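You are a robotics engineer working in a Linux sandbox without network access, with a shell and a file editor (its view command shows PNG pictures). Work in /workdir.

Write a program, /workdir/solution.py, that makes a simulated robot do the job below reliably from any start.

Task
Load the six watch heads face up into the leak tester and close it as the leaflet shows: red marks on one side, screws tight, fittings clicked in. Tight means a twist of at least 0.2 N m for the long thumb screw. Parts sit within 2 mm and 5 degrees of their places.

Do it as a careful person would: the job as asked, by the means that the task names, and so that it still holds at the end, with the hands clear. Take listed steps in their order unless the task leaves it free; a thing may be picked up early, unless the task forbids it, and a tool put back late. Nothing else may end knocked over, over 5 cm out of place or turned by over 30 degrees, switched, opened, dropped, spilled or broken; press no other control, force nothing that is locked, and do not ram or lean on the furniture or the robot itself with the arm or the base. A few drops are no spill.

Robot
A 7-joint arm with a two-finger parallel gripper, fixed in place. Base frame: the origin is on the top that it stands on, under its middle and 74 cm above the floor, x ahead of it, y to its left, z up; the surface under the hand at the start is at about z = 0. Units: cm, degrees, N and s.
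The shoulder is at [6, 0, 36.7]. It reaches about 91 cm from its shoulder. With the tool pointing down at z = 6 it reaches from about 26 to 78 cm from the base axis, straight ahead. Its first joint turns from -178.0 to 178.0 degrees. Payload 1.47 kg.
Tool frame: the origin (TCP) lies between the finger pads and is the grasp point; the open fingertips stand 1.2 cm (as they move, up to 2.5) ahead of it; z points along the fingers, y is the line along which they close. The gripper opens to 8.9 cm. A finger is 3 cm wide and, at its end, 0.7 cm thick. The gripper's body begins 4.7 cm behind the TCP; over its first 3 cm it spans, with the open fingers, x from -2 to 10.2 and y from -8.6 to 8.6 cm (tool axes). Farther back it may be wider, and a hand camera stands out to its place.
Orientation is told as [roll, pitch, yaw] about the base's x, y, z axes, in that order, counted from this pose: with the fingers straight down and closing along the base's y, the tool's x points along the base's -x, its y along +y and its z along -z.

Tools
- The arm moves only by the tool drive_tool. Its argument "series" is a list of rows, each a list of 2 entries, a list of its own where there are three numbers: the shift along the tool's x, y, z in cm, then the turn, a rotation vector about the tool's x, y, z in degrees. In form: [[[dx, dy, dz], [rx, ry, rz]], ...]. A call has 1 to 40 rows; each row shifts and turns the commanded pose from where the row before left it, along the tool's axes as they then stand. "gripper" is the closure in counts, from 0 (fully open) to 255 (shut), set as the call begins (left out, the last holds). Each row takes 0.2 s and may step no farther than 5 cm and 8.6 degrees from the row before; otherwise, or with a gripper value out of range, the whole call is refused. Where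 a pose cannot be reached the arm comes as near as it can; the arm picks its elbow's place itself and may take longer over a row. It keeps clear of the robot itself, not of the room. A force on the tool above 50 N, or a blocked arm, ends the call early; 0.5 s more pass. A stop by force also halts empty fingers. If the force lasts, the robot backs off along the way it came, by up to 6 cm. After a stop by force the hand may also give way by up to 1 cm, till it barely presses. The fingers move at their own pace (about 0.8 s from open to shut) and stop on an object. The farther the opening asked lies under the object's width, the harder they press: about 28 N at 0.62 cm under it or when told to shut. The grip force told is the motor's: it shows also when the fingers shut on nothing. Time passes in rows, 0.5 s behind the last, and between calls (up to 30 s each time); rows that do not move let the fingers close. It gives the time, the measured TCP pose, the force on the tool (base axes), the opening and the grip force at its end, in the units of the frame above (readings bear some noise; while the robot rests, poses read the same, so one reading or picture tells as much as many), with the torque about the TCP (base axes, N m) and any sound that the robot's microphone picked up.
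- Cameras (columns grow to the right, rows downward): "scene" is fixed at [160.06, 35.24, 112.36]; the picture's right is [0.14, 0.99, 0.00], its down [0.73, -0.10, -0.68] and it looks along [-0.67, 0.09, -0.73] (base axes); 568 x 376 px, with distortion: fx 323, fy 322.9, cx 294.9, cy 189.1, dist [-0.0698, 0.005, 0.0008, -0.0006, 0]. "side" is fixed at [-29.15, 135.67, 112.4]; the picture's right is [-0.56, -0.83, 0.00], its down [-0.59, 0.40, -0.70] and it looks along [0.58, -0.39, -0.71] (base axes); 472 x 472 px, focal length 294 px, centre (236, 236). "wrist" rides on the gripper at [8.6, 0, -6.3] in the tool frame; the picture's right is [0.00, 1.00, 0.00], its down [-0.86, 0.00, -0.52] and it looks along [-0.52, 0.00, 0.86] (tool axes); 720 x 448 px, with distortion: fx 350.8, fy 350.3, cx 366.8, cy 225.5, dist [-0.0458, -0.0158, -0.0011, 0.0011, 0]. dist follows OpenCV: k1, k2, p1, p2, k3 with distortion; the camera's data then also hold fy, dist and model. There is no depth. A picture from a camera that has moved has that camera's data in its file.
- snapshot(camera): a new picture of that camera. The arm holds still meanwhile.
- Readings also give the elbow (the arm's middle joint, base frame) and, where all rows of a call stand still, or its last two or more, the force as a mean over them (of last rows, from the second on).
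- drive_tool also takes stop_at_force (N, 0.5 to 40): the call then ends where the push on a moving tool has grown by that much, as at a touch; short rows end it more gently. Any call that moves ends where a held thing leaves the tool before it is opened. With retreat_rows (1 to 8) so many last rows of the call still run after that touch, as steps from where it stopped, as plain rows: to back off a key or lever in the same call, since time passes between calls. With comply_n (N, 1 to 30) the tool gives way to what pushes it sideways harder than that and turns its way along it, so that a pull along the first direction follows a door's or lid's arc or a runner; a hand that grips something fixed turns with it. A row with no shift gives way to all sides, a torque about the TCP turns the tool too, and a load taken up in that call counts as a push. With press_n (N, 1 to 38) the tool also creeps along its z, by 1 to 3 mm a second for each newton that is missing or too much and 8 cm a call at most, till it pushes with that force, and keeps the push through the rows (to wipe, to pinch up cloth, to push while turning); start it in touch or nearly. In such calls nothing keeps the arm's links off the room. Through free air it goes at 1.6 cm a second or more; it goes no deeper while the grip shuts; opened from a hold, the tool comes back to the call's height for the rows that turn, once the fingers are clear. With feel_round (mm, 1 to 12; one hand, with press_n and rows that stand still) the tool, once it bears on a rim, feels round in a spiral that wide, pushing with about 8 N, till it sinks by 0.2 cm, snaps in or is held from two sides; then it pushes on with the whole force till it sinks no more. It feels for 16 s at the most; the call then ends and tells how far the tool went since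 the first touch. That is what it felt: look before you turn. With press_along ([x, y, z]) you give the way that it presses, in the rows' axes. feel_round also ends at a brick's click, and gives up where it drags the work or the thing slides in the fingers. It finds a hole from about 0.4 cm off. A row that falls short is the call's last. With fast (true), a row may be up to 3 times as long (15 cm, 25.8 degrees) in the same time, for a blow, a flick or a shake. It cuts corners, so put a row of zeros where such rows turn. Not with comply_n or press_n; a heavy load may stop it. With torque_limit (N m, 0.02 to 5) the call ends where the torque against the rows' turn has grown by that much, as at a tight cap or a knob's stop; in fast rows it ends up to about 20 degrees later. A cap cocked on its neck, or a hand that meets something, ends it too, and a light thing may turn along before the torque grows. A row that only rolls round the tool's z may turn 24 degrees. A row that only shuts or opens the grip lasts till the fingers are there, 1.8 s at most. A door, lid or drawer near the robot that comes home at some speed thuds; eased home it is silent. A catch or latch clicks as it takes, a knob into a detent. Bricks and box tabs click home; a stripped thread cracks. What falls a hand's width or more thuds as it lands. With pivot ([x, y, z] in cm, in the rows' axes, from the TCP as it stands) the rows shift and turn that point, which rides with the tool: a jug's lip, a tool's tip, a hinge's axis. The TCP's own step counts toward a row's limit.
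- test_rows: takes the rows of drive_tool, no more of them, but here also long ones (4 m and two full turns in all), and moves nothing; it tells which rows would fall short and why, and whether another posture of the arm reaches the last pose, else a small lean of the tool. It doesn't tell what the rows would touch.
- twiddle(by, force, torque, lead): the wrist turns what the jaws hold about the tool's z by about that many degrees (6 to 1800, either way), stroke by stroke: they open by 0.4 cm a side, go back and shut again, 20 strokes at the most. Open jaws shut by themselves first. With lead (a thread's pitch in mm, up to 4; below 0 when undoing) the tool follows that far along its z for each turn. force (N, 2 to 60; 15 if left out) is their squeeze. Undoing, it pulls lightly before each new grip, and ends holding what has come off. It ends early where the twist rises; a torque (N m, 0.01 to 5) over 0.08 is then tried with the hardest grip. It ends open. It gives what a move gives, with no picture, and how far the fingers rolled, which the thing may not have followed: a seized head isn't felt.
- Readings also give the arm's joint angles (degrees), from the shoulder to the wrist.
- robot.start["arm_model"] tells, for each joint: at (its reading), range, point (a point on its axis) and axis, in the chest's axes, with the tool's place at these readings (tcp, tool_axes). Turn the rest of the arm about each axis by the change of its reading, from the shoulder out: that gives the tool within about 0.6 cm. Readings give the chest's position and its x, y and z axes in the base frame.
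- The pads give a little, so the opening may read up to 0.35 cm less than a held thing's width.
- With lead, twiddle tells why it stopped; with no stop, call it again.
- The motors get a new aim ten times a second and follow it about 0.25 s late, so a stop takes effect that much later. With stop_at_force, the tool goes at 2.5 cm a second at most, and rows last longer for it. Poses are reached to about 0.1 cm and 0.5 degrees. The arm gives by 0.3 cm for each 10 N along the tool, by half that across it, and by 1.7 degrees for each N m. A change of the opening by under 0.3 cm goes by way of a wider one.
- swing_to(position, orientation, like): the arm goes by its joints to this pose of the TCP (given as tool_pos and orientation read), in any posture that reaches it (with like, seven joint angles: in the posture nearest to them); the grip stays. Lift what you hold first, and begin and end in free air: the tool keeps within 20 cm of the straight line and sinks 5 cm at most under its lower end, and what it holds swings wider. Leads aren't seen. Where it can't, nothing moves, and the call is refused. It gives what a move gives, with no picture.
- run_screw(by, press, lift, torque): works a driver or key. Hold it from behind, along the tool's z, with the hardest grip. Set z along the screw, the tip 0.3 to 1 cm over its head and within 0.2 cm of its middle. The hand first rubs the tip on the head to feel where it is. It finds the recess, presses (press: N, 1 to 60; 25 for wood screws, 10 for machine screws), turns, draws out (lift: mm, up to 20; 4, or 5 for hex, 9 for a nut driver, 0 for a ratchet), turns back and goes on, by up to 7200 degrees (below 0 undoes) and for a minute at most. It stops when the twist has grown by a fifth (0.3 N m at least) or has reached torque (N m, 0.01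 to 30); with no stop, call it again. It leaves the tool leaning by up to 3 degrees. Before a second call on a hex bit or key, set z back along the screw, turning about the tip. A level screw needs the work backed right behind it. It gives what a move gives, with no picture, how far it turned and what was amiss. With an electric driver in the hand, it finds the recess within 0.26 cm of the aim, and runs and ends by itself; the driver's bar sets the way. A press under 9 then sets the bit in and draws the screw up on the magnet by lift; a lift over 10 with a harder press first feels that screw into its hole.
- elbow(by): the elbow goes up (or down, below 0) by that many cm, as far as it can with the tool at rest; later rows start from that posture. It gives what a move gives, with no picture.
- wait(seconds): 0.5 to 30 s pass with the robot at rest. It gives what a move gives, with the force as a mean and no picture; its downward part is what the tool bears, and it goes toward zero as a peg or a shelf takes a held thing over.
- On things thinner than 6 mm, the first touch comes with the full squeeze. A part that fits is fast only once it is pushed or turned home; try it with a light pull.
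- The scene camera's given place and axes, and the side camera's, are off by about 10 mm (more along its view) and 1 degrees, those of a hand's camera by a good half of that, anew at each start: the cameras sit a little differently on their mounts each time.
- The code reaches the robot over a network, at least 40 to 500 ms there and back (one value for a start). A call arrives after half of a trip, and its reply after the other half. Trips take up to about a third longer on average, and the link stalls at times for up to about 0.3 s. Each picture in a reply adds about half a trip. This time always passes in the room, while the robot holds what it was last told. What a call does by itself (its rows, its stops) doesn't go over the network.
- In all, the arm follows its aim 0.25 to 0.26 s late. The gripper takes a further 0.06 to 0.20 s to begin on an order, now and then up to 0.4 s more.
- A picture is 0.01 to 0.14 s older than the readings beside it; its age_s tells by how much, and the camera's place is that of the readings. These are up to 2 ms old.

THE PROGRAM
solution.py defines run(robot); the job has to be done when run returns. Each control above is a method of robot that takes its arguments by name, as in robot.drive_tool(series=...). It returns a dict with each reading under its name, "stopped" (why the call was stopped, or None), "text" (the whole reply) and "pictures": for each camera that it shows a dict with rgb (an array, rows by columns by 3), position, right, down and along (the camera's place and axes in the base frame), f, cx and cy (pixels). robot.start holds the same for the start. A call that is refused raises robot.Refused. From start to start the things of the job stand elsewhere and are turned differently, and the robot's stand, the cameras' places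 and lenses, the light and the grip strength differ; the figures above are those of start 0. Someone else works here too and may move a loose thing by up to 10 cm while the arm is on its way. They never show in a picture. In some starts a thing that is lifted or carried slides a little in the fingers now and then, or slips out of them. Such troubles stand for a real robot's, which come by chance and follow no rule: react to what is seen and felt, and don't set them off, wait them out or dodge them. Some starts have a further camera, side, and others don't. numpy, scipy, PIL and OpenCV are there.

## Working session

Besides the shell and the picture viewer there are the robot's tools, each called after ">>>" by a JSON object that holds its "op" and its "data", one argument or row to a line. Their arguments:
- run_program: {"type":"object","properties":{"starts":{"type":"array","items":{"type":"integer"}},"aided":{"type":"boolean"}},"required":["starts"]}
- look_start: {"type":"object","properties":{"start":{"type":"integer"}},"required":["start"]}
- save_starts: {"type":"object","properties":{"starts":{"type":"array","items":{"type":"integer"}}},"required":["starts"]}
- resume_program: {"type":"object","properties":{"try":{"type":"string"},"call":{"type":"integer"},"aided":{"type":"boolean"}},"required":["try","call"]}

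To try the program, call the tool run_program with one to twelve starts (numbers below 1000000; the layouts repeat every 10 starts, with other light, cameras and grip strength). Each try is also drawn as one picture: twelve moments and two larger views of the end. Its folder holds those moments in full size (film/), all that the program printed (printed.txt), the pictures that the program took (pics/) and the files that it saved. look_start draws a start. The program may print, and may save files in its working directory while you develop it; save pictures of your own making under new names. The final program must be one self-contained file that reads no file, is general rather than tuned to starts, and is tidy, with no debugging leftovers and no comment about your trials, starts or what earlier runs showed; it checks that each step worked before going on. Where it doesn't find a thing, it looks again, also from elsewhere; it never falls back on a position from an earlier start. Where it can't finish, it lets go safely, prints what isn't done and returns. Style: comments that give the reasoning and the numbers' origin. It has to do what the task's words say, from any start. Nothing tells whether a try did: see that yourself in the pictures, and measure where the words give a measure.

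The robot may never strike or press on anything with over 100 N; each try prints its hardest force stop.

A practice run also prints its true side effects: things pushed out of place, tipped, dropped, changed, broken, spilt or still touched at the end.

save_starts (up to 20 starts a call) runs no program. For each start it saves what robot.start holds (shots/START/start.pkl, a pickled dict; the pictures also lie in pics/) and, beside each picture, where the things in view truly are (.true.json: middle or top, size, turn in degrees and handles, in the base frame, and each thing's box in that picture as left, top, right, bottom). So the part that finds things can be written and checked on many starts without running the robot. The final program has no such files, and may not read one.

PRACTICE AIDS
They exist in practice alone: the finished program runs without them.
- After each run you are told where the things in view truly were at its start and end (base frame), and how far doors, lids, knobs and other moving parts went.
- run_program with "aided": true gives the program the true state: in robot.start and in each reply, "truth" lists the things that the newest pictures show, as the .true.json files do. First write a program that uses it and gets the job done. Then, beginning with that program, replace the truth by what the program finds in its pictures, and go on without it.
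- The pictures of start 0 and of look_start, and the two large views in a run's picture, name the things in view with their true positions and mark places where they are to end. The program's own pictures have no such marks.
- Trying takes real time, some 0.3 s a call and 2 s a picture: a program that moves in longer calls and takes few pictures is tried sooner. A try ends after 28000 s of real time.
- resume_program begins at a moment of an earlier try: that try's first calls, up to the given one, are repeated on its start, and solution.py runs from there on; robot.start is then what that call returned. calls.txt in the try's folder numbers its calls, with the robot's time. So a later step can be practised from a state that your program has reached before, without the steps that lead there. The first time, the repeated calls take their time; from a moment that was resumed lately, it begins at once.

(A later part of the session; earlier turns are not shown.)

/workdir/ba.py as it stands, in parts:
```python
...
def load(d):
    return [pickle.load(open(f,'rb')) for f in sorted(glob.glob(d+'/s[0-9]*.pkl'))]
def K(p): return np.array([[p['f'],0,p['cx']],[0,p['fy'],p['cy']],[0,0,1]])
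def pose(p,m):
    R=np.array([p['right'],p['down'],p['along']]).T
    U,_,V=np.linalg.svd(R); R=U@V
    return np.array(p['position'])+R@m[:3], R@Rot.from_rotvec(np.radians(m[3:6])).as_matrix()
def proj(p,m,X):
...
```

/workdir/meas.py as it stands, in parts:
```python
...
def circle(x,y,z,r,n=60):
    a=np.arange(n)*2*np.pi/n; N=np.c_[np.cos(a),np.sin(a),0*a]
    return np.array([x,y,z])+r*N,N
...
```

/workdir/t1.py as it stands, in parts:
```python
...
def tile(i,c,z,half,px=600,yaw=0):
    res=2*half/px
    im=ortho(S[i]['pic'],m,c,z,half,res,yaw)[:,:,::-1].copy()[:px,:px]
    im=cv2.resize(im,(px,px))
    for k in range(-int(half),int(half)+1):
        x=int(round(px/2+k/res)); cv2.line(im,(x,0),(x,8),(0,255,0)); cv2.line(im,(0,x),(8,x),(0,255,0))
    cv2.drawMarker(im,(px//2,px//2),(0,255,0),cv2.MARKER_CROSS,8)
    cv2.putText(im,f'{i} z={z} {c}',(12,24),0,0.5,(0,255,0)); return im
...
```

```bash
mkdir -p /workdir/src; cd /workdir/src; cat > p1_base.py <<'EOF'
"""Load six watch heads into the leak tester and close it, in the leaflet's order:
rack, three heads, rack, three heads, tube, lid, four screws, pump, valve, gauge.

Everything is found with the hand camera, by laying the parts' known outlines over its
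pictures. Units are cm, degrees and N. A pose is a 4 x 4 matrix in the base frame.
"""
import itertools

import cv2
import numpy as np
from scipy.ndimage import gaussian_filter1d
from scipy.spatial.transform import Rotation


class Trouble(Exception):
    """A step did not work, and trying again did not help."""


# ----------------------------------------------------------------------------------------
# Poses
# ----------------------------------------------------------------------------------------

UP = np.array([0.0, 0.0, 1.0])
FINGERS_DOWN = np.diag([-1.0, 1.0, -1.0])       # the tool's axes at orientation [0, 0, 0]


def wrap(angle, period=360.0):
    return (angle + period / 2) % period - period / 2


def unit(v):
    return v / np.linalg.norm(v, axis=-1, keepdims=True)


def turn(vector):
    """The rotation matrix of a rotation vector in degrees."""
    return cv2.Rodrigues(np.radians(np.asarray(vector, float)))[0]


def turn_vector(matrix):
    return Rotation.from_matrix(matrix).as_rotvec(degrees=True)


def pose(place, axes=np.eye(3)):
    result = np.eye(4)
    result[:3, :3], result[:3, 3] = axes, place
    return result


def upright(place, yaw=0.0):
    return pose(place, turn(UP * yaw))


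def shifted(frame, by):
    return pose(frame[:3, 3] + by, frame[:3, :3])


def raised(frame, by):
    return shifted(frame, UP * by)


def carry(frame, points):
    """Points given in a frame, told in the frame's parent."""
    return np.asarray(points, float) @ frame[:3, :3].T + frame[:3, 3]


def inverse(frame):
    return pose(-frame[:3, :3].T @ frame[:3, 3], frame[:3, :3].T)


def yaw_of(frame):
    """Works for parts and for the tool, whose y axis stays level in this job."""
    return np.degrees(np.arctan2(-frame[0, 1], frame[1, 1]))


def lean_of(frame):
    return np.degrees(np.arccos(np.clip(frame[2, 2], -1, 1)))


def apart(a, b):
    """The level distance between two poses."""
    return np.linalg.norm(a[:2, 3] - b[:2, 3])


def tool_axes(orientation):
    return Rotation.from_euler("xyz", orientation, degrees=True).as_matrix() @ FINGERS_DOWN


def orientation_of(frame):
    return Rotation.from_matrix(frame[:3, :3] @ FINGERS_DOWN).as_euler("xyz", degrees=True)


def on_circle(radius, angle, z=0.0):
    return np.array([radius * np.cos(np.radians(angle)), radius * np.sin(np.radians(angle)), z])


# ----------------------------------------------------------------------------------------
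# The hand
# ----------------------------------------------------------------------------------------

# The hand camera's data-sheet pose in the tool frame (columns: right, down, along).
CAMERA = pose([8.6, 0, -6.3], np.array([[0, 1, 0], [-0.8557, 0, -0.5175], [-0.5175, 0, 0.8557]]).T)
FINGER_HALF = 1.5                               # a finger is 3 cm wide


def fingertip(width):
    """How far the tips stand ahead of the TCP. They swing on 5.5 cm links, which gives the
    data sheet's 1.2 cm when open and 2.5 cm at most."""
    return np.sqrt(5.5 ** 2 - (width / 2 - 0.9) ** 2) - 3.0


def finger_outline(width, side, profile):
    """Tool-frame points of one finger, from (thickness, distance behind the tip) pairs."""
    return np.array([[x, side * (width / 2 + thick), fingertip(width) - back]
                     for x in (-FINGER_HALF, 0, FINGER_HALF) for thick, back in profile])


def hand_points(width):
    """Points on the hand's underside: fingers, knuckles, body and camera. The body's are
    the data sheet's (it begins 4.7 cm behind the TCP and reaches out to x = 10.2)."""
    profile = [(0, 0), (0.7, 0), (1.2, 1), (1.3, 2.2), (1.6, 3.5), (2.9, 4.3), (4.15, 5.2)]
    body = [[x, y, -4.7] for x in (-2, 0, 2) for y in np.linspace(-5.5, 5.5, 7)]
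    camera = [[x, y, -4.7] for x in np.linspace(3.2, 10.4, 5) for y in (-3, -1, 1, 3)]
    back = [[x, y, -7.7] for x in (-4, 11) for y in (-4, -2, 0, 2, 4)]
    return np.vstack([finger_outline(width, 1, profile), finger_outline(width, -1, profile),
                      body, camera, back])


EOF
cat > p2_vision.py <<'EOF'
# ----------------------------------------------------------------------------------------
# Outlines, and laying them over pictures
# ----------------------------------------------------------------------------------------

# Mixes of red, green and blue. An edge is told by the mix that falls from inside to outside.
LIGHT = np.array([1, 1, 1]) / 3
RED = np.array([1.0, -1, 0])
BLUE = np.array([-1.0, 0, 1])
GREEN = np.array([-1.0, 1, 0])
CREAM = np.array([0.7, 0.7, -0.7])
ANY = np.zeros(3)                               # any change of colour will do
ALL, NEAR, FAR = 0, 1, -1                       # the side, seen from the camera, where it shows


class Outline:
    """The edges of a part in its own frame: z up, the origin under its middle."""

    def __init__(self):
        self.rows = np.zeros((0, 13))           # point, outward normal, tangent, mix, side
        self.flanks = []                        # upright cylinders whose sides show as edges
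        self.solids = []                        # upright cylinders that hide what is behind

    def _add(self, points, normals, mix, side):
        n = len(points)
        self.rows = np.vstack([self.rows, np.c_[points, normals, np.cross(UP, normals),
                                                np.tile(mix, (n, 1)), np.full(n, side)]])
        return self

    def rim(self, centre, radius, mix, side=ALL, count=48):
        normals = np.array([on_circle(1, a) for a in np.arange(count) * 360 / count])
        return self._add(centre + radius * normals, normals, mix, side)

    def box(self, centre, half_x, half_y, mix, side=ALL, count=20):
        half = np.array([half_x, half_y, 0])
        for normal in np.array([[1, 0, 0], [0, 1, 0], [-1, 0, 0], [0, -1, 0]]):
            along = np.linspace(-0.85, 0.85, count)[:, None] * np.cross(UP, normal)
            self._add(centre + (normal + along) * half, np.tile(normal, (count, 1)), mix, side)
        return self

    def post(self, x, y, radius, low, high, mix, count=48):
        """A cylinder of one colour: only its silhouette shows."""
        self.rim((x, y, high), radius, mix, FAR, count).rim((x, y, low), radius, mix, NEAR, count)
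        return self.flank(x, y, radius, low, high, mix).solid(x, y, radius, low, high)

    def flank(self, x, y, radius, low, high, mix):
        self.flanks.append((x, y, radius, low, high, mix))
        return self

    def solid(self, x, y, radius, low, high):
        self.solids.append((x, y, radius, low, high))
        return self

    def seen_from(self, eye):
        """The rows that show from a point of the part's frame."""
        facing = np.sum(unit(eye - self.rows[:, :3]) * self.rows[:, 3:6], axis=1)
        rows = [self.rows[(self.rows[:, 12] == ALL) | (facing * self.rows[:, 12] > 0.02)]]
        for x, y, radius, low, high, mix in self.flanks:
            dx, dy = eye[0] - x, eye[1] - y
            distance = np.hypot(dx, dy)
            count = int(7 * (high - low) * distance / np.hypot(distance, eye[2] - high))
            for side in (1, -1) if distance > 2 * radius and count > 1 else ():
                angle = np.arctan2(dy, dx) + side * np.arccos(radius / distance)
                normal = on_circle(1, np.degrees(angle))
                rows.append([np.r_[normal * radius + (x, y, z), normal, UP, mix, ALL]
                             for z in np.linspace(low + 0.1, high - 0.1, count)])
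        rows = np.vstack(rows)
        return rows[~hidden(rows[:, :3], eye, self.solids, -0.03)]


def hidden(points, eye, solids, margin):
    """Which points lie behind one of the upright cylinders (x, y, radius, low, high)."""
    result = np.zeros(len(points), bool)
    ray = eye - points
    for x, y, radius, low, high in solids:
        enter, leave = [(z - points[:, 2]) / ray[:, 2] for z in (low, high - 0.02)]
        offset = (x, y) - points[:, :2]
        nearest = np.sum(offset * ray[:, :2], axis=1) / (np.sum(ray[:, :2] ** 2, axis=1) + 1e-9)
        nearest = np.clip(nearest, np.maximum(enter, 0), np.maximum(leave, 0))
        miss = np.linalg.norm(offset - nearest[:, None] * ray[:, :2], axis=1)
        result |= (leave > 0) & (miss < radius + margin)
    return result


class View:
    """A picture of the hand camera. `mount` is the camera's true pose within its told one; all
    views share this one array, so that the calibration also corrects earlier views."""

    def __init__(self, picture, width, mount):
        self.rgb = picture["rgb"].astype(np.float32)
        self.lens = picture
        axes = np.array([picture["right"], picture["down"], picture["along"]]).T
        self.told = pose(picture["position"], Rotation.from_matrix(axes).as_matrix())
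        self.tool = self.told @ inverse(CAMERA)
        self.mount = mount
        self.width = width

    @property
    def camera(self):
        return self.told @ self.mount

    def project(self, points, camera=None):
        """Pixels of base-frame points; far outside the picture for what is out of view."""
        local = carry(inverse(self.camera if camera is None else camera), points)
        depth = np.maximum(local[..., 2], 1e-3)
        x, y = local[..., 0] / depth, local[..., 1] / depth
        r2 = x * x + y * y
        k1, k2, p1, p2, k3 = self.lens["dist"]
        gain = 1 + r2 * (k1 + r2 * (k2 + r2 * k3))
        u = self.lens["f"] * (x * gain + 2 * p1 * x * y + p2 * (r2 + 2 * x * x))
        v = self.lens["fy"] * (y * gain + p1 * (r2 + 2 * y * y) + 2 * p2 * x * y)
        pixels = np.stack([u + self.lens["cx"], v + self.lens["cy"]], axis=-1)
        pixels[r2 > 2.2] = -1000                # past the corners the lens formula folds back
        return pixels

    def free(self):
        """255 where the fingers do not cover the picture."""
        mask = np.zeros(self.rgb.shape[:2], np.uint8)
        mask[4:-4, 4:-4] = 255
        for side, profile in itertools.product((1, -1), (
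                [(-0.05, -0.05), (0.95, -0.05), (-0.05, 4), (1.1, 4)],
                [(-0.05, 3), (2.0, 3), (-0.05, 5.5), (2.8, 5.5)])):
            corners = self.project(carry(self.tool, finger_outline(self.width, side, profile)))
            hull = cv2.convexHull(corners[corners[:, 0] > -999].astype(np.int32))
            if hull is not None:
                cv2.fillConvexPoly(mask, hull, 0)
        return cv2.erode(mask, np.ones((5, 5), np.uint8))

    def sample(self, pixels, image=None, method=cv2.INTER_LINEAR):
        pixels = pixels.astype(np.float32)
        return cv2.remap(self.rgb if image is None else image,
                         pixels[..., 0], pixels[..., 1], method)

    def colours(self, points):
        """The colours at those base-frame points that show."""
        pixels = self.project(np.asarray(points, float))[None]
        return self.sample(pixels)[0][self.sample(pixels, self.free())[0] == 255]

    def edges(self, outline, frame, reach, blockers):
        """Searches `reach` pixels across each edge of the outline for the steepest fall of its
        colour mix. Gives the points, where they were seen, the search's direction, and how
        many points were in view."""
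        eye = self.camera[:3, 3]
        rows = outline.seen_from(carry(inverse(frame), eye))
        points = carry(frame, rows[:, :3])
        pixels = self.project(points)
        shows = ~hidden(points, eye, blockers, 0.15)
        if len(rows):
            shows &= self.sample(pixels[None], self.free())[0] == 255
        rows, points, pixels = rows[shows], points[shows], pixels[shows]
        if not len(rows):
            return rows[:, :3], pixels, pixels, 0
        outward, along = [self.project(points + 0.01 * rows[:, k:k + 3] @ frame[:3, :3].T) - pixels
                          for k in (3, 6)]
        across = unit(along[:, ::-1] * (1, -1) + 1e-9)
        across *= np.sign(np.sum(across * outward, axis=1))[:, None]
        steps = np.arange(-reach - 2, reach + 2.01, 0.25)
        profile = self.sample(pixels[:, None] + steps[:, None] * across[:, None],
                              method=cv2.INTER_CUBIC)
        slope = 4 * gaussian_filter1d(profile, 2.5, axis=1, order=1)     # levels per pixel
        mix = rows[:, None, 9:12]
        fall = np.where(mix.any(axis=2), -np.sum(slope * mix, axis=2),
                        np.linalg.norm(slope, axis=2) / 1.7)
        fall *= 1 - 0.4 * (steps / (reach + 2)) ** 2                     # nearer edges first
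        best = np.argmax(fall[:, 8:-8], axis=1) + 8
        before, peak, after = [fall[np.arange(len(best)), best + k] for k in (-1, 0, 1)]
        found = (peak >= before) & (peak >= after) & (peak > 3)          # grain stays under 3
        offset = steps[best] + 0.125 * (before - after) / np.minimum(before - 2 * peak + after, -1e-6)
        seen = pixels + offset[:, None] * across
        return rows[found, :3], seen[found], across[found], len(rows)


def slide(direction, spread):
    """A way in which a fit may move a part, scaled to how far it is likely to."""
    return np.r_[np.asarray(direction) * spread, 0, 0, 0]


def swivel(axis, spread, lever=np.zeros(3)):
    """The same for a turn; `lever` runs from the pivot to the part's origin."""
    return np.r_[np.cross(np.radians(axis * spread), lever), axis * spread]


def nudged(frame, twist):
    return pose(frame[:3, 3] + twist[:3], turn(twist[3:]) @ frame[:3, :3])


LEVEL = [slide((1, 0, 0), 2), slide((0, 1, 0), 2)]
SPIN = [swivel(UP, 10)]
HEIGHT = [slide(UP, 1)]
LEAN = [swivel(axis, 5) for axis in np.eye(3)[:2]]


class Fit:
    """Moves an outline along `freedoms` until it lies on the edges in the views. With
    `calibrate`, the camera's mount is fitted too. `match` is the share of the points in view
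    that end within a pixel of an edge; `count` is the number of points in view."""

    def __init__(self, outline, frame, views, freedoms, reaches=(6, 3, 2), blockers=(),
                 calibrate=False):
        twists = np.array(freedoms).reshape(-1, 6)
        mount = views[0].mount
        first_mount = mount.copy()

        def state(x):
            # The data sheet has the mount off by about 0.6 cm and 0.6 degrees.
            return (nudged(frame, x[:len(twists)] @ twists),
                    nudged(first_mount, 0.6 * x[len(twists):]) if calibrate else first_mount)

        def misses(x):
            part, camera = state(x)
            return np.concatenate([
                np.sum((view.project(carry(part, points), view.told @ camera) - seen) * across, 1)
                for view, (points, seen, across, _) in zip(views, edges)])

        x = np.zeros(len(twists) + 6 * calibrate)
        for reach in reaches:
            edges = [view.edges(outline, state(x)[0], reach, blockers) for view in views]
            for _ in range(4 if len(x) else 0):
                # Gauss-Newton with Cauchy weights. Neighbouring points err together, so each
                # counts as good to a pixel only, against the freedoms' likely spread.
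                miss = misses(x)
                slopes = np.array([(misses(x + 1e-3 * e) - miss) / 1e-3 for e in np.eye(len(x))])
                weighted = slopes / (1 + (miss / max(0.4, reach / 4)) ** 2)
                x -= np.linalg.solve(weighted @ slopes.T + np.eye(len(x)), weighted @ miss + x)
            mount[:] = state(x)[1]
        self.frame = state(x)[0]
        self.count = sum(edge[3] for edge in edges)
        self.match = np.sum(np.abs(misses(x)) < 1) / max(self.count, 1)


def ring_places(views, height, rings, limit):
    """The likeliest places of a round part. Each view is laid flat on the plane at `height`,
    where the part's rings (radius, colour mix) are true circles. A place scores by the share
    of them along which the mix falls outward, averaged over the views that show it."""
    cell = 0.15
    eyes = np.array([view.camera[:2, 3] for view in views])
    xs, ys = [np.arange(eyes[:, k].min() - 42, eyes[:, k].max() + 42, cell) for k in (0, 1)]
    grid = np.dstack(np.meshgrid(xs, ys) + (np.full((len(ys), len(xs)), height),))
    total, cover = np.zeros((2,) + grid.shape[:2], np.float32)
    for view in views:
        pixels = view.project(grid)
        shows = (view.sample(pixels, view.free()) == 255).astype(np.float32)
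        shows *= np.linalg.norm(grid - view.camera[:3, 3], axis=2) < 60  # too coarse beyond
        flat = cv2.GaussianBlur(view.sample(pixels), (0, 0), 1.0)
        for radius, mix in rings:
            span = np.arange(-int(radius / cell) - 3, int(radius / cell) + 4) * cell
            offsets = np.meshgrid(span, span)
            distance = np.hypot(*offsets) + 1e-6
            band = np.exp(-((distance - radius) / cell) ** 2)
            band /= band.sum() * len(rings)
            tone = flat @ mix.astype(np.float32)
            slopes = [cv2.Sobel(tone, -1, 1 - k, k, scale=1 / 8) for k in (0, 1)]
            weight = shows / np.sqrt(slopes[0] ** 2 + slopes[1] ** 2 + 3 ** 2)
            for slope, offset in zip(slopes, offsets):
                total -= cv2.filter2D(slope * weight, -1, band * offset / distance)
            cover += cv2.filter2D(shows, -1, band)
    score = total / (cover + 0.4)               # a place barely seen must not win by chance
    places = []
    for _ in range(limit):
        row, column = np.unravel_index(np.argmax(score), score.shape)
        if score[row, column] < 0.25:
            break
        places.append(grid[row, column])
        cv2.circle(score, (int(column), int(row)), int(1.5 * rings[0][0] / cell), 0, -1)
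    return places


EOF
cat > p3_parts.py <<'EOF'
# ----------------------------------------------------------------------------------------
# The parts. Their sizes were measured from close pictures, to about 0.2 mm.
# ----------------------------------------------------------------------------------------

TRAY = 0.6                                      # the trays' top
FLOOR = 1.2                                     # the top of the tester's base plate
CORNERS = [(5.4, 5.4), (-5.4, -5.4), (5.4, -5.4), (-5.4, 5.4)]      # screws, crosswise
BUSH_TOP = 2.35
POCKETS = [on_circle(2.87, angle, 0.3) for angle in (90, 210, 330)]  # in a rack's frame
RACK_STEP = 1.8                                 # a rack's hub carries the next rack this high
TUBE_HEIGHT = 5.0
LID_UNDER, LID_TOP = 0.6, 1.6                   # the lid's plate, over its spigot's end


class Kind:
    """What is known of one kind of part.
    rest: the height of its foot in the tray. solids: (radius, top) cylinders round it.
    rings: (height over its foot, [(radius, mix)]) by which it is searched for.
    marks: points whose `mark_mix` is highest at the right yaw, which repeats by `period`."""

    def __init__(self, name, number, rest, outline, rings, solids, marks=(), mark_mix=None,
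                 period=None):
        self.name, self.number, self.rest, self.outline = name, number, rest, outline
        self.rings, self.solids = rings, solids
        self.marks, self.mark_mix, self.period = np.array(marks), mark_mix, period
        self.freedoms = LEVEL + (SPIN if period else [])


def base_kind():
    """Its frame has the red mark on the -x side, as the lid's has."""
    outline = Outline().box((0, 0, FLOOR), 7.45, 7.45, BLUE, FAR)
    outline.box((-6.85, 0, FLOOR), 0.43, 2.2, RED, count=8)
    outline.rim((0, 0, 1.78), 5.68, LIGHT, NEAR, 90).rim((0, 0, FLOOR), 5.68, LIGHT, FAR, 90)
    outline.rim((0, 0, 1.78), 6.07, -LIGHT, FAR, 90).rim((0, 0, FLOOR), 6.07, -LIGHT, NEAR, 90)
    for x, y in CORNERS:
        outline.rim((x, y, BUSH_TOP), 0.76, -BLUE, FAR, 20).solid(x, y, 0.76, FLOOR, BUSH_TOP)
    marks = [(-6.85, y, FLOOR) for y in np.linspace(-2.2, 2.2, 9)]
    return Kind("tester base", 1, 0, outline, (1.5, [(5.6, LIGHT), (6.15, -LIGHT)]),
                [(10.5, BUSH_TOP)], marks, RED, 360)


def rack_kind():
    """Its three-cornered socket is turned like the base's peg at the same yaw."""
    outline = Outline().rim((0, 0, 0.3), 5.04, CREAM, count=120).solid(0, 0, 0.8, 0.3, 2.2)
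    marks = []
    for pocket in POCKETS:
        outline.rim(pocket, 1.99, LIGHT, FAR)   # the shaded inner wall of a pocket
        marks += [pocket + on_circle(2.04, angle, 0.1) for angle in range(0, 360, 12)]
    return Kind("watch rack", 2, TRAY, outline, (0.3, [(5.04, CREAM)]),
                [(5.05, 0.55), (0.8, 2.4)], marks, -LIGHT, 120)


def head_kind():
    """The orange ring shows only on the face."""
    outline = Outline().rim((0, 0, 0.97), 1.69, RED).rim((0, 0, 0.97), 1.455, -RED)
    outline.rim((0, 0, 0.83), 1.925, -LIGHT, FAR).rim((0, 0, 0.05), 1.925, -LIGHT, NEAR)
    return Kind("watch head", 6, 1.05, outline, (0.97, [(1.75, RED), (1.4, -RED)]), [(1.95, 1.05)])


def tube_kind():
    outline = Outline().rim((0, 0, 0), 5.25, -GREEN, FAR, 120).rim((0, 0, 0), 5.6, GREEN, NEAR, 120)
    outline.rim((0, 0, TUBE_HEIGHT), 5.6, GREEN, FAR, 120)
    outline.rim((0, 0, TUBE_HEIGHT), 5.25, -GREEN, NEAR, 120)
    outline.flank(0, 0, 5.6, 0, TUBE_HEIGHT, GREEN)
    return Kind("chamber tube", 1, TRAY, outline, (TUBE_HEIGHT, [(5.6, GREEN)]), [(5.6, TUBE_HEIGHT)])


def lid_kind():
    outline = Outline().box((0, 0, LID_TOP), 6.59, 6.59, BLUE, FAR, 30)
    outline.box((0, 0, LID_UNDER), 6.59, 6.59, BLUE, NEAR, 30)
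    outline.box((-6.0, 0, LID_TOP), 0.45, 2.2, RED, count=8)
    outline.rim((0, 0, 3.2), 1.61, -BLUE, FAR).solid(0, 0, 1.6, LID_TOP, 3.2)
    for x, y in CORNERS:
        outline.rim((x, y, LID_TOP), 0.35, -BLUE, count=12)
    for x in (-4, 4):
        outline.rim((x, 0, LID_TOP), 1.29, -BLUE, count=30).solid(x, 0, 0.76, LID_TOP, 2.6)
    marks = [(-6.0, y, LID_TOP) for y in np.linspace(-2.2, 2.2, 9)]
    return Kind("lid", 1, TRAY, outline, (3.2, [(1.61, -BLUE)]), [(9.3, LID_TOP), (4.8, 3.2)],
                marks, RED, 360)


def screw_kind():
    outline = Outline().post(0, 0, 1.26, 6.0, 7.0, -LIGHT)
    return Kind("thumb screw", 4, 0.8, outline, (6.8, [(1.3, -LIGHT)]), [(1.3, 7.1)])


def pump_kind():
    outline = Outline().post(0, 0, 1.18, 7.1, 7.6, -LIGHT).flank(0, 0, 0.9, 1.8, 6.5, -LIGHT)
    return Kind("hand pump", 1, 0.8, outline, (7.5, [(1.2, -LIGHT)]), [(1.2, 7.9)])


def valve_kind():
    outline = Outline().post(0, 0, 0.86, 1.5, 2.8, RED)
    return Kind("bleed valve", 1, 0.8, outline, (2.6, [(0.9, RED)]), [(0.9, 2.9)])


def gauge_kind():
    outline = Outline().rim((0, 0, 3.12), 1.98, LIGHT, count=72)
    return Kind("pressure gauge", 1, 0.8, outline, (3.12, [(2.0, LIGHT)]), [(2.1, 3.2)])


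BASE, RACK, HEAD, TUBE, LID = base_kind(), rack_kind(), head_kind(), tube_kind(), lid_kind()
SCREW, PUMP, VALVE, GAUGE = screw_kind(), pump_kind(), valve_kind(), gauge_kind()


def best_yaw(kind, place, views):
    """The yaw, to 2 degrees, at which a part's marks show best."""
    yaws = np.arange(0, kind.period, 2.0)
    points = np.array([carry(upright(place, yaw), kind.marks) for yaw in yaws])
    score = np.zeros(len(yaws))
    for view in views:
        pixels = view.project(points)
        shows = view.sample(pixels, view.free()) == 255
        if shows.any():
            tone = view.sample(pixels) @ kind.mark_mix
            score += np.sum((tone - np.median(tone[shows])) * shows, axis=1)
    return yaws[np.argmax(score)]


def search(kind, views, rest=None, reaches=(6, 3, 2)):
    """Fits of the kind's outline at its likeliest places in the views, the best first."""
    rest = kind.rest if rest is None else rest
    height, rings = kind.rings
    fits = []
    for place in ring_places(views, rest + height, rings, kind.number + 4):
        place = place - UP * height
        frame = upright(place, best_yaw(kind, place, views) if kind.period else 0)
        fits.append(Fit(kind.outline, frame, views, kind.freedoms, reaches))
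    return sorted(fits, key=lambda fit: -fit.match)


EOF
cd /workdir; cat > dev.py <<'EOF'
import pickle,glob,time
exec(''.join(open(f'/workdir/src/{f}').read() for f in ('p1_base.py','p2_vision.py','p3_parts.py')))
np.set_printoptions(suppress=True,precision=3,linewidth=160)
def loadviews(d,mount=None):
    mount=np.eye(4) if mount is None else mount
    S=[pickle.load(open(f,'rb')) for f in sorted(glob.glob(d+'/s[0-9]*.pkl'))]
    return [View(s['pic'],s['w'],mount) for s in S]
def show(f): return f'{f.frame[:3,3]} yaw {yaw_of(f.frame):.2f} lean {lean_of(f.frame):.2f} match {f.match:.2f} n {f.count}'
def overlay(view,items,sc=2,crop=None,blockers=()):
    im=cv2.resize(view.rgb[:,:,::-1].astype(np.uint8),None,fx=sc,fy=sc,interpolation=cv2.INTER_CUBIC)
    allq=[]
    for o,fr in items:
        rows=o.seen_from(carry(inverse(fr),view.camera[:3,3])); q=view.project(carry(fr,rows[:,:3])); allq.append(q[q[:,0]>-999])
        for p in ((q+.5)*sc-.5): cv2.circle(im,(int(round(p[0])),int(round(p[1]))),1,(255,0,255),-1)
        pts,seen,ac,n=view.edges(o,fr,2,blockers)
        for p in ((seen+.5)*sc-.5): cv2.circle(im,(int(round(p[0])),int(round(p[1]))),1,(0,255,0),-1)
    if crop:
        c=(np.vstack(allq).mean(0)*sc).astype(int); c=np.clip(c,crop//2,np.array(im.shape[1::-1])-crop//2)
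        im=im[c[1]-crop//2:c[1]+crop//2,c[0]-crop//2:c[0]+crop//2]
    return im
def grid(ims,cols,out='/workdir/v/m.png'):
    ims=list(ims)
    while len(ims)%cols: ims.append(ims[0]*0)
    cv2.imwrite(out,np.vstack([np.hstack(ims[i:i+cols]) for i in range(0,len(ims),cols)]))
EOF
cat > t3.py <<'EOF'
from dev import *
V=loadviews('runs/005_start2')
t=time.time(); F=search(BASE,V[:1],reaches=(10,6,3,2)); print(time.time()-t,[show(f) for f in F])
f=F[0]
t=time.time(); f=Fit(BASE.outline,f.frame,[V[i] for i in(0,1,4,6,8,9)],BASE.freedoms+HEIGHT,(30,20,12,6,3,2,2),calibrate=True); print(time.time()-t,show(f),V[0].mount[:3,3],turn_vector(V[0].mount[:3,:3]))
VS=[V[i] for i in (0,1,2,3,11,15,20,21,22)]
for k in (RACK,HEAD,TUBE,LID,SCREW,PUMP,VALVE,GAUGE):
    t=time.time(); F=search(k,VS); print(k.name,time.time()-t)
    for f in F: print('   ',show(f))
EOF
python3 t3.py
```

```text
0.3623828887939453 ['[ 33.227 -35.957   0.   ] yaw 0.81 lean 0.00 match 0.45 n 332', '[ 13.404 -46.77    0.   ] yaw -80.82 lean 0.00 match 0.27 n 140']
0.6174623966217041 [ 33.953 -36.029  -0.031] yaw 0.16 lean 0.00 match 0.97 n 1908 [-0.056  0.346  1.244] [-0.077 -0.111 -0.193]
watch rack 3.340362548828125
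    [ 15.058 -46.377   0.6  ] yaw 0.94 lean 0.00 match 0.91 n 887
    [  0.669 -46.602   0.6  ] yaw 1.13 lean 0.00 match 0.82 n 684
    [-11.542 -32.5     0.6  ] yaw 20.00 lean 0.00 match 0.27 n 55
    [ 15.798 -31.772   0.6  ] yaw 81.63 lean 0.00 match 0.21 n 1074
    [ 67.823 -17.168   0.6  ] yaw 10.71 lean 0.00 match 0.15 n 388
    [ 33.948 -35.304   0.6  ] yaw 40.10 lean 0.00 match 0.11 n 1326
watch head 3.749319553375244
    [ 67.026 -44.419   1.05 ] yaw -0.00 lean 0.00 match 0.89 n 372
    [ 51.768 -50.785   1.05 ] yaw -0.00 lean 0.00 match 0.87 n 543
    [ 59.539 -44.106   1.05 ] yaw -0.00 lean 0.00 match 0.86 n 530
    [ 52.043 -43.784   1.05 ] yaw -0.00 lean 0.00 match 0.85 n 774
    [ 59.271 -51.085   1.05 ] yaw -0.00 lean 0.00 match 0.81 n 457
    [ 66.754 -51.403   1.05 ] yaw -0.00 lean 0.00 match 0.80 n 375
chamber tube 3.1924357414245605
    [ 15.826 -31.753   0.6  ] yaw -0.00 lean 0.00 match 0.34 n 1346
    [ -0.943 -31.805   0.6  ] yaw -0.00 lean 0.00 match 0.05 n 580
lid 3.0564663410186768
    [  0.224 -31.982   0.6  ] yaw 0.92 lean 0.00 match 0.95 n 655
    [100.733 -19.717   0.6  ] yaw -115.39 lean 0.00 match 0.14 n 159
    [ 54.256 -15.187   0.6  ] yaw 90.23 lean 0.00 match 0.05 n 707
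    [ 74.443 -19.965   0.6  ] yaw -26.94 lean 0.00 match 0.05 n 443
    [ 51.555 -35.454   0.6  ] yaw -5.65 lean 0.00 match 0.03 n 1487
thumb screw 3.081186056137085
    [ 68.529 -29.771   0.8  ] yaw -0.00 lean 0.00 match 1.00 n 111
    [ 57.322 -29.292   0.8  ] yaw -0.00 lean 0.00 match 0.99 n 198
    [ 51.723 -29.03    0.8  ] yaw -0.00 lean 0.00 match 0.97 n 268
    [ 62.929 -29.538   0.8  ] yaw -0.00 lean 0.00 match 0.94 n 139
    [ 67.535 -36.695   0.8  ] yaw -0.00 lean 0.00 match 0.35 n 106
    [ 82.22  -20.885   0.8  ] yaw -0.00 lean 0.00 match 0.30 n 57
    [ 78.637 -20.618   0.8  ] yaw -0.00 lean 0.00 match 0.29 n 58
    [ 30.355 -15.07    0.8  ] yaw -0.00 lean 0.00 match 0.23 n 111
hand pump 3.374927043914795
    [ 67.318 -36.741   0.8  ] yaw -0.00 lean 0.00 match 0.70 n 150
    [ 68.089 -30.107   0.8  ] yaw -0.00 lean 0.00 match 0.31 n 185
    [ 30.297 -15.523   0.8  ] yaw -0.00 lean 0.00 match 0.30 n 219
    [ 81.949 -21.099   0.8  ] yaw -0.00 lean 0.00 match 0.17 n 101
    [ 78.595 -21.203   0.8  ] yaw -0.00 lean 0.00 match 0.16 n 100
bleed valve 2.5891201496124268
    [ 52.331 -36.049   0.8  ] yaw -0.00 lean 0.00 match 0.88 n 292
    [102.114 -18.695   0.8  ] yaw -0.00 lean 0.00 match 0.68 n 41
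    [ 78.138 -17.52    0.8  ] yaw -0.00 lean 0.00 match 0.36 n 59
    [ 74.177 -18.913   0.8  ] yaw -0.00 lean 0.00 match 0.32 n 112
    [  4.482 -31.872   0.8  ] yaw -0.00 lean 0.00 match 0.29 n 109
pressure gauge 2.619825839996338
    [ 59.863 -36.398   0.8  ] yaw -0.00 lean 0.00 match 0.90 n 301
    [ 84.073 -35.326   0.8  ] yaw -0.00 lean 0.00 match 0.43 n 72
    [77.641 -4.558  0.8  ] yaw -0.00 lean 0.00 match 0.39 n 72
    [ 88.587 -22.629   0.8  ] yaw -0.00 lean 0.00 match 0.31 n 99
    [ 19.406 -45.909   0.8  ] yaw -0.00 lean 0.00 match 0.22 n 349
```

```bash
cd /workdir; ls; cat src/p1_base.py
```

```text
ba.py
dev.py
lib0.py
lib1.py
meas.py
mont.py
pics
runs
shots
solution.py
src
start0
t1.py
t2.py
t3.py
v
"""Load six watch heads into the leak tester and close it, in the leaflet's order:
rack, three heads, rack, three heads, tube, lid, four screws, pump, valve, gauge.

Everything is found with the hand camera, by laying the parts' known outlines over its
pictures. Units are cm, degrees and N. A pose is a 4 x 4 matrix in the base frame.
"""
import itertools

import cv2
import numpy as np
from scipy.ndimage import gaussian_filter1d
from scipy.spatial.transform import Rotation


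class Trouble(Exception):
    """A step did not work, and trying again did not help."""


# ----------------------------------------------------------------------------------------
# Poses
# ----------------------------------------------------------------------------------------

UP = np.array([0.0, 0.0, 1.0])
FINGERS_DOWN = np.diag([-1.0, 1.0, -1.0])       # the tool's axes at orientation [0, 0, 0]


def wrap(angle, period=360.0):
    return (angle + period / 2) % period - period / 2


def unit(v):
    return v / np.linalg.norm(v, axis=-1, keepdims=True)


def turn(vector):
    """The rotation matrix of a rotation vector in degrees."""
    return cv2.Rodrigues(np.radians(np.asarray(vector, float)))[0]


def turn_vector(matrix):
    return Rotation.from_matrix(matrix).as_rotvec(degrees=True)


def pose(place, axes=np.eye(3)):
    result = np.eye(4)
    result[:3, :3], result[:3, 3] = axes, place
    return result


def upright(place, yaw=0.0):
    return pose(place, turn(UP * yaw))


def shifted(frame, by):
    return pose(frame[:3, 3] + by, frame[:3, :3])


def raised(frame, by):
    return shifted(frame, UP * by)


def carry(frame, points):
    """Points given in a frame, told in the frame's parent."""
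    return np.asarray(points, float) @ frame[:3, :3].T + frame[:3, 3]


def inverse(frame):
    return pose(-frame[:3, :3].T @ frame[:3, 3], frame[:3, :3].T)


def yaw_of(frame):
    """Works for parts and for the tool, whose y axis stays level in this job."""
    return np.degrees(np.arctan2(-frame[0, 1], frame[1, 1]))


def lean_of(frame):
    return np.degrees(np.arccos(np.clip(frame[2, 2], -1, 1)))


def apart(a, b):
    """The level distance between two poses."""
    return np.linalg.norm(a[:2, 3] - b[:2, 3])


def tool_axes(orientation):
    return Rotation.from_euler("xyz", orientation, degrees=True).as_matrix() @ FINGERS_DOWN


def orientation_of(frame):
    return Rotation.from_matrix(frame[:3, :3] @ FINGERS_DOWN).as_euler("xyz", degrees=True)


def on_circle(radius, angle, z=0.0):
    return np.array([radius * np.cos(np.radians(angle)), radius * np.sin(np.radians(angle)), z])


# ----------------------------------------------------------------------------------------
# The hand
# ----------------------------------------------------------------------------------------

# The hand camera's data-sheet pose in the tool frame (columns: right, down, along).
CAMERA = pose([8.6, 0, -6.3], np.array([[0, 1, 0], [-0.8557, 0, -0.5175], [-0.5175, 0, 0.8557]]).T)
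FINGER_HALF = 1.5                               # a finger is 3 cm wide


def fingertip(width):
    """How far the tips stand ahead of the TCP. They swing on 5.5 cm links, which gives the
    data sheet's 1.2 cm when open and 2.5 cm at most."""
    return np.sqrt(5.5 ** 2 - (width / 2 - 0.9) ** 2) - 3.0


def finger_outline(width, side, profile):
    """Tool-frame points of one finger, from (thickness, distance behind the tip) pairs."""
    return np.array([[x, side * (width / 2 + thick), fingertip(width) - back]
                     for x in (-FINGER_HALF, 0, FINGER_HALF) for thick, back in profile])


def hand_points(width):
    """Points on the hand's underside: fingers, knuckles, body and camera. The body's are
    the data sheet's (it begins 4.7 cm behind the TCP and reaches out to x = 10.2)."""
    profile = [(0, 0), (0.7, 0), (1.2, 1), (1.3, 2.2), (1.6, 3.5), (2.9, 4.3), (4.15, 5.2)]
    body = [[x, y, -4.7] for x in (-2, 0, 2) for y in np.linspace(-5.5, 5.5, 7)]
    camera = [[x, y, -4.7] for x in np.linspace(3.2, 10.4, 5) for y in (-3, -1, 1, 3)]
    back = [[x, y, -7.7] for x in (-4, 11) for y in (-4, -2, 0, 2, 4)]
    return np.vstack([finger_outline(width, 1, profile), finger_outline(width, -1, profile),
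                      body, camera, back])
```

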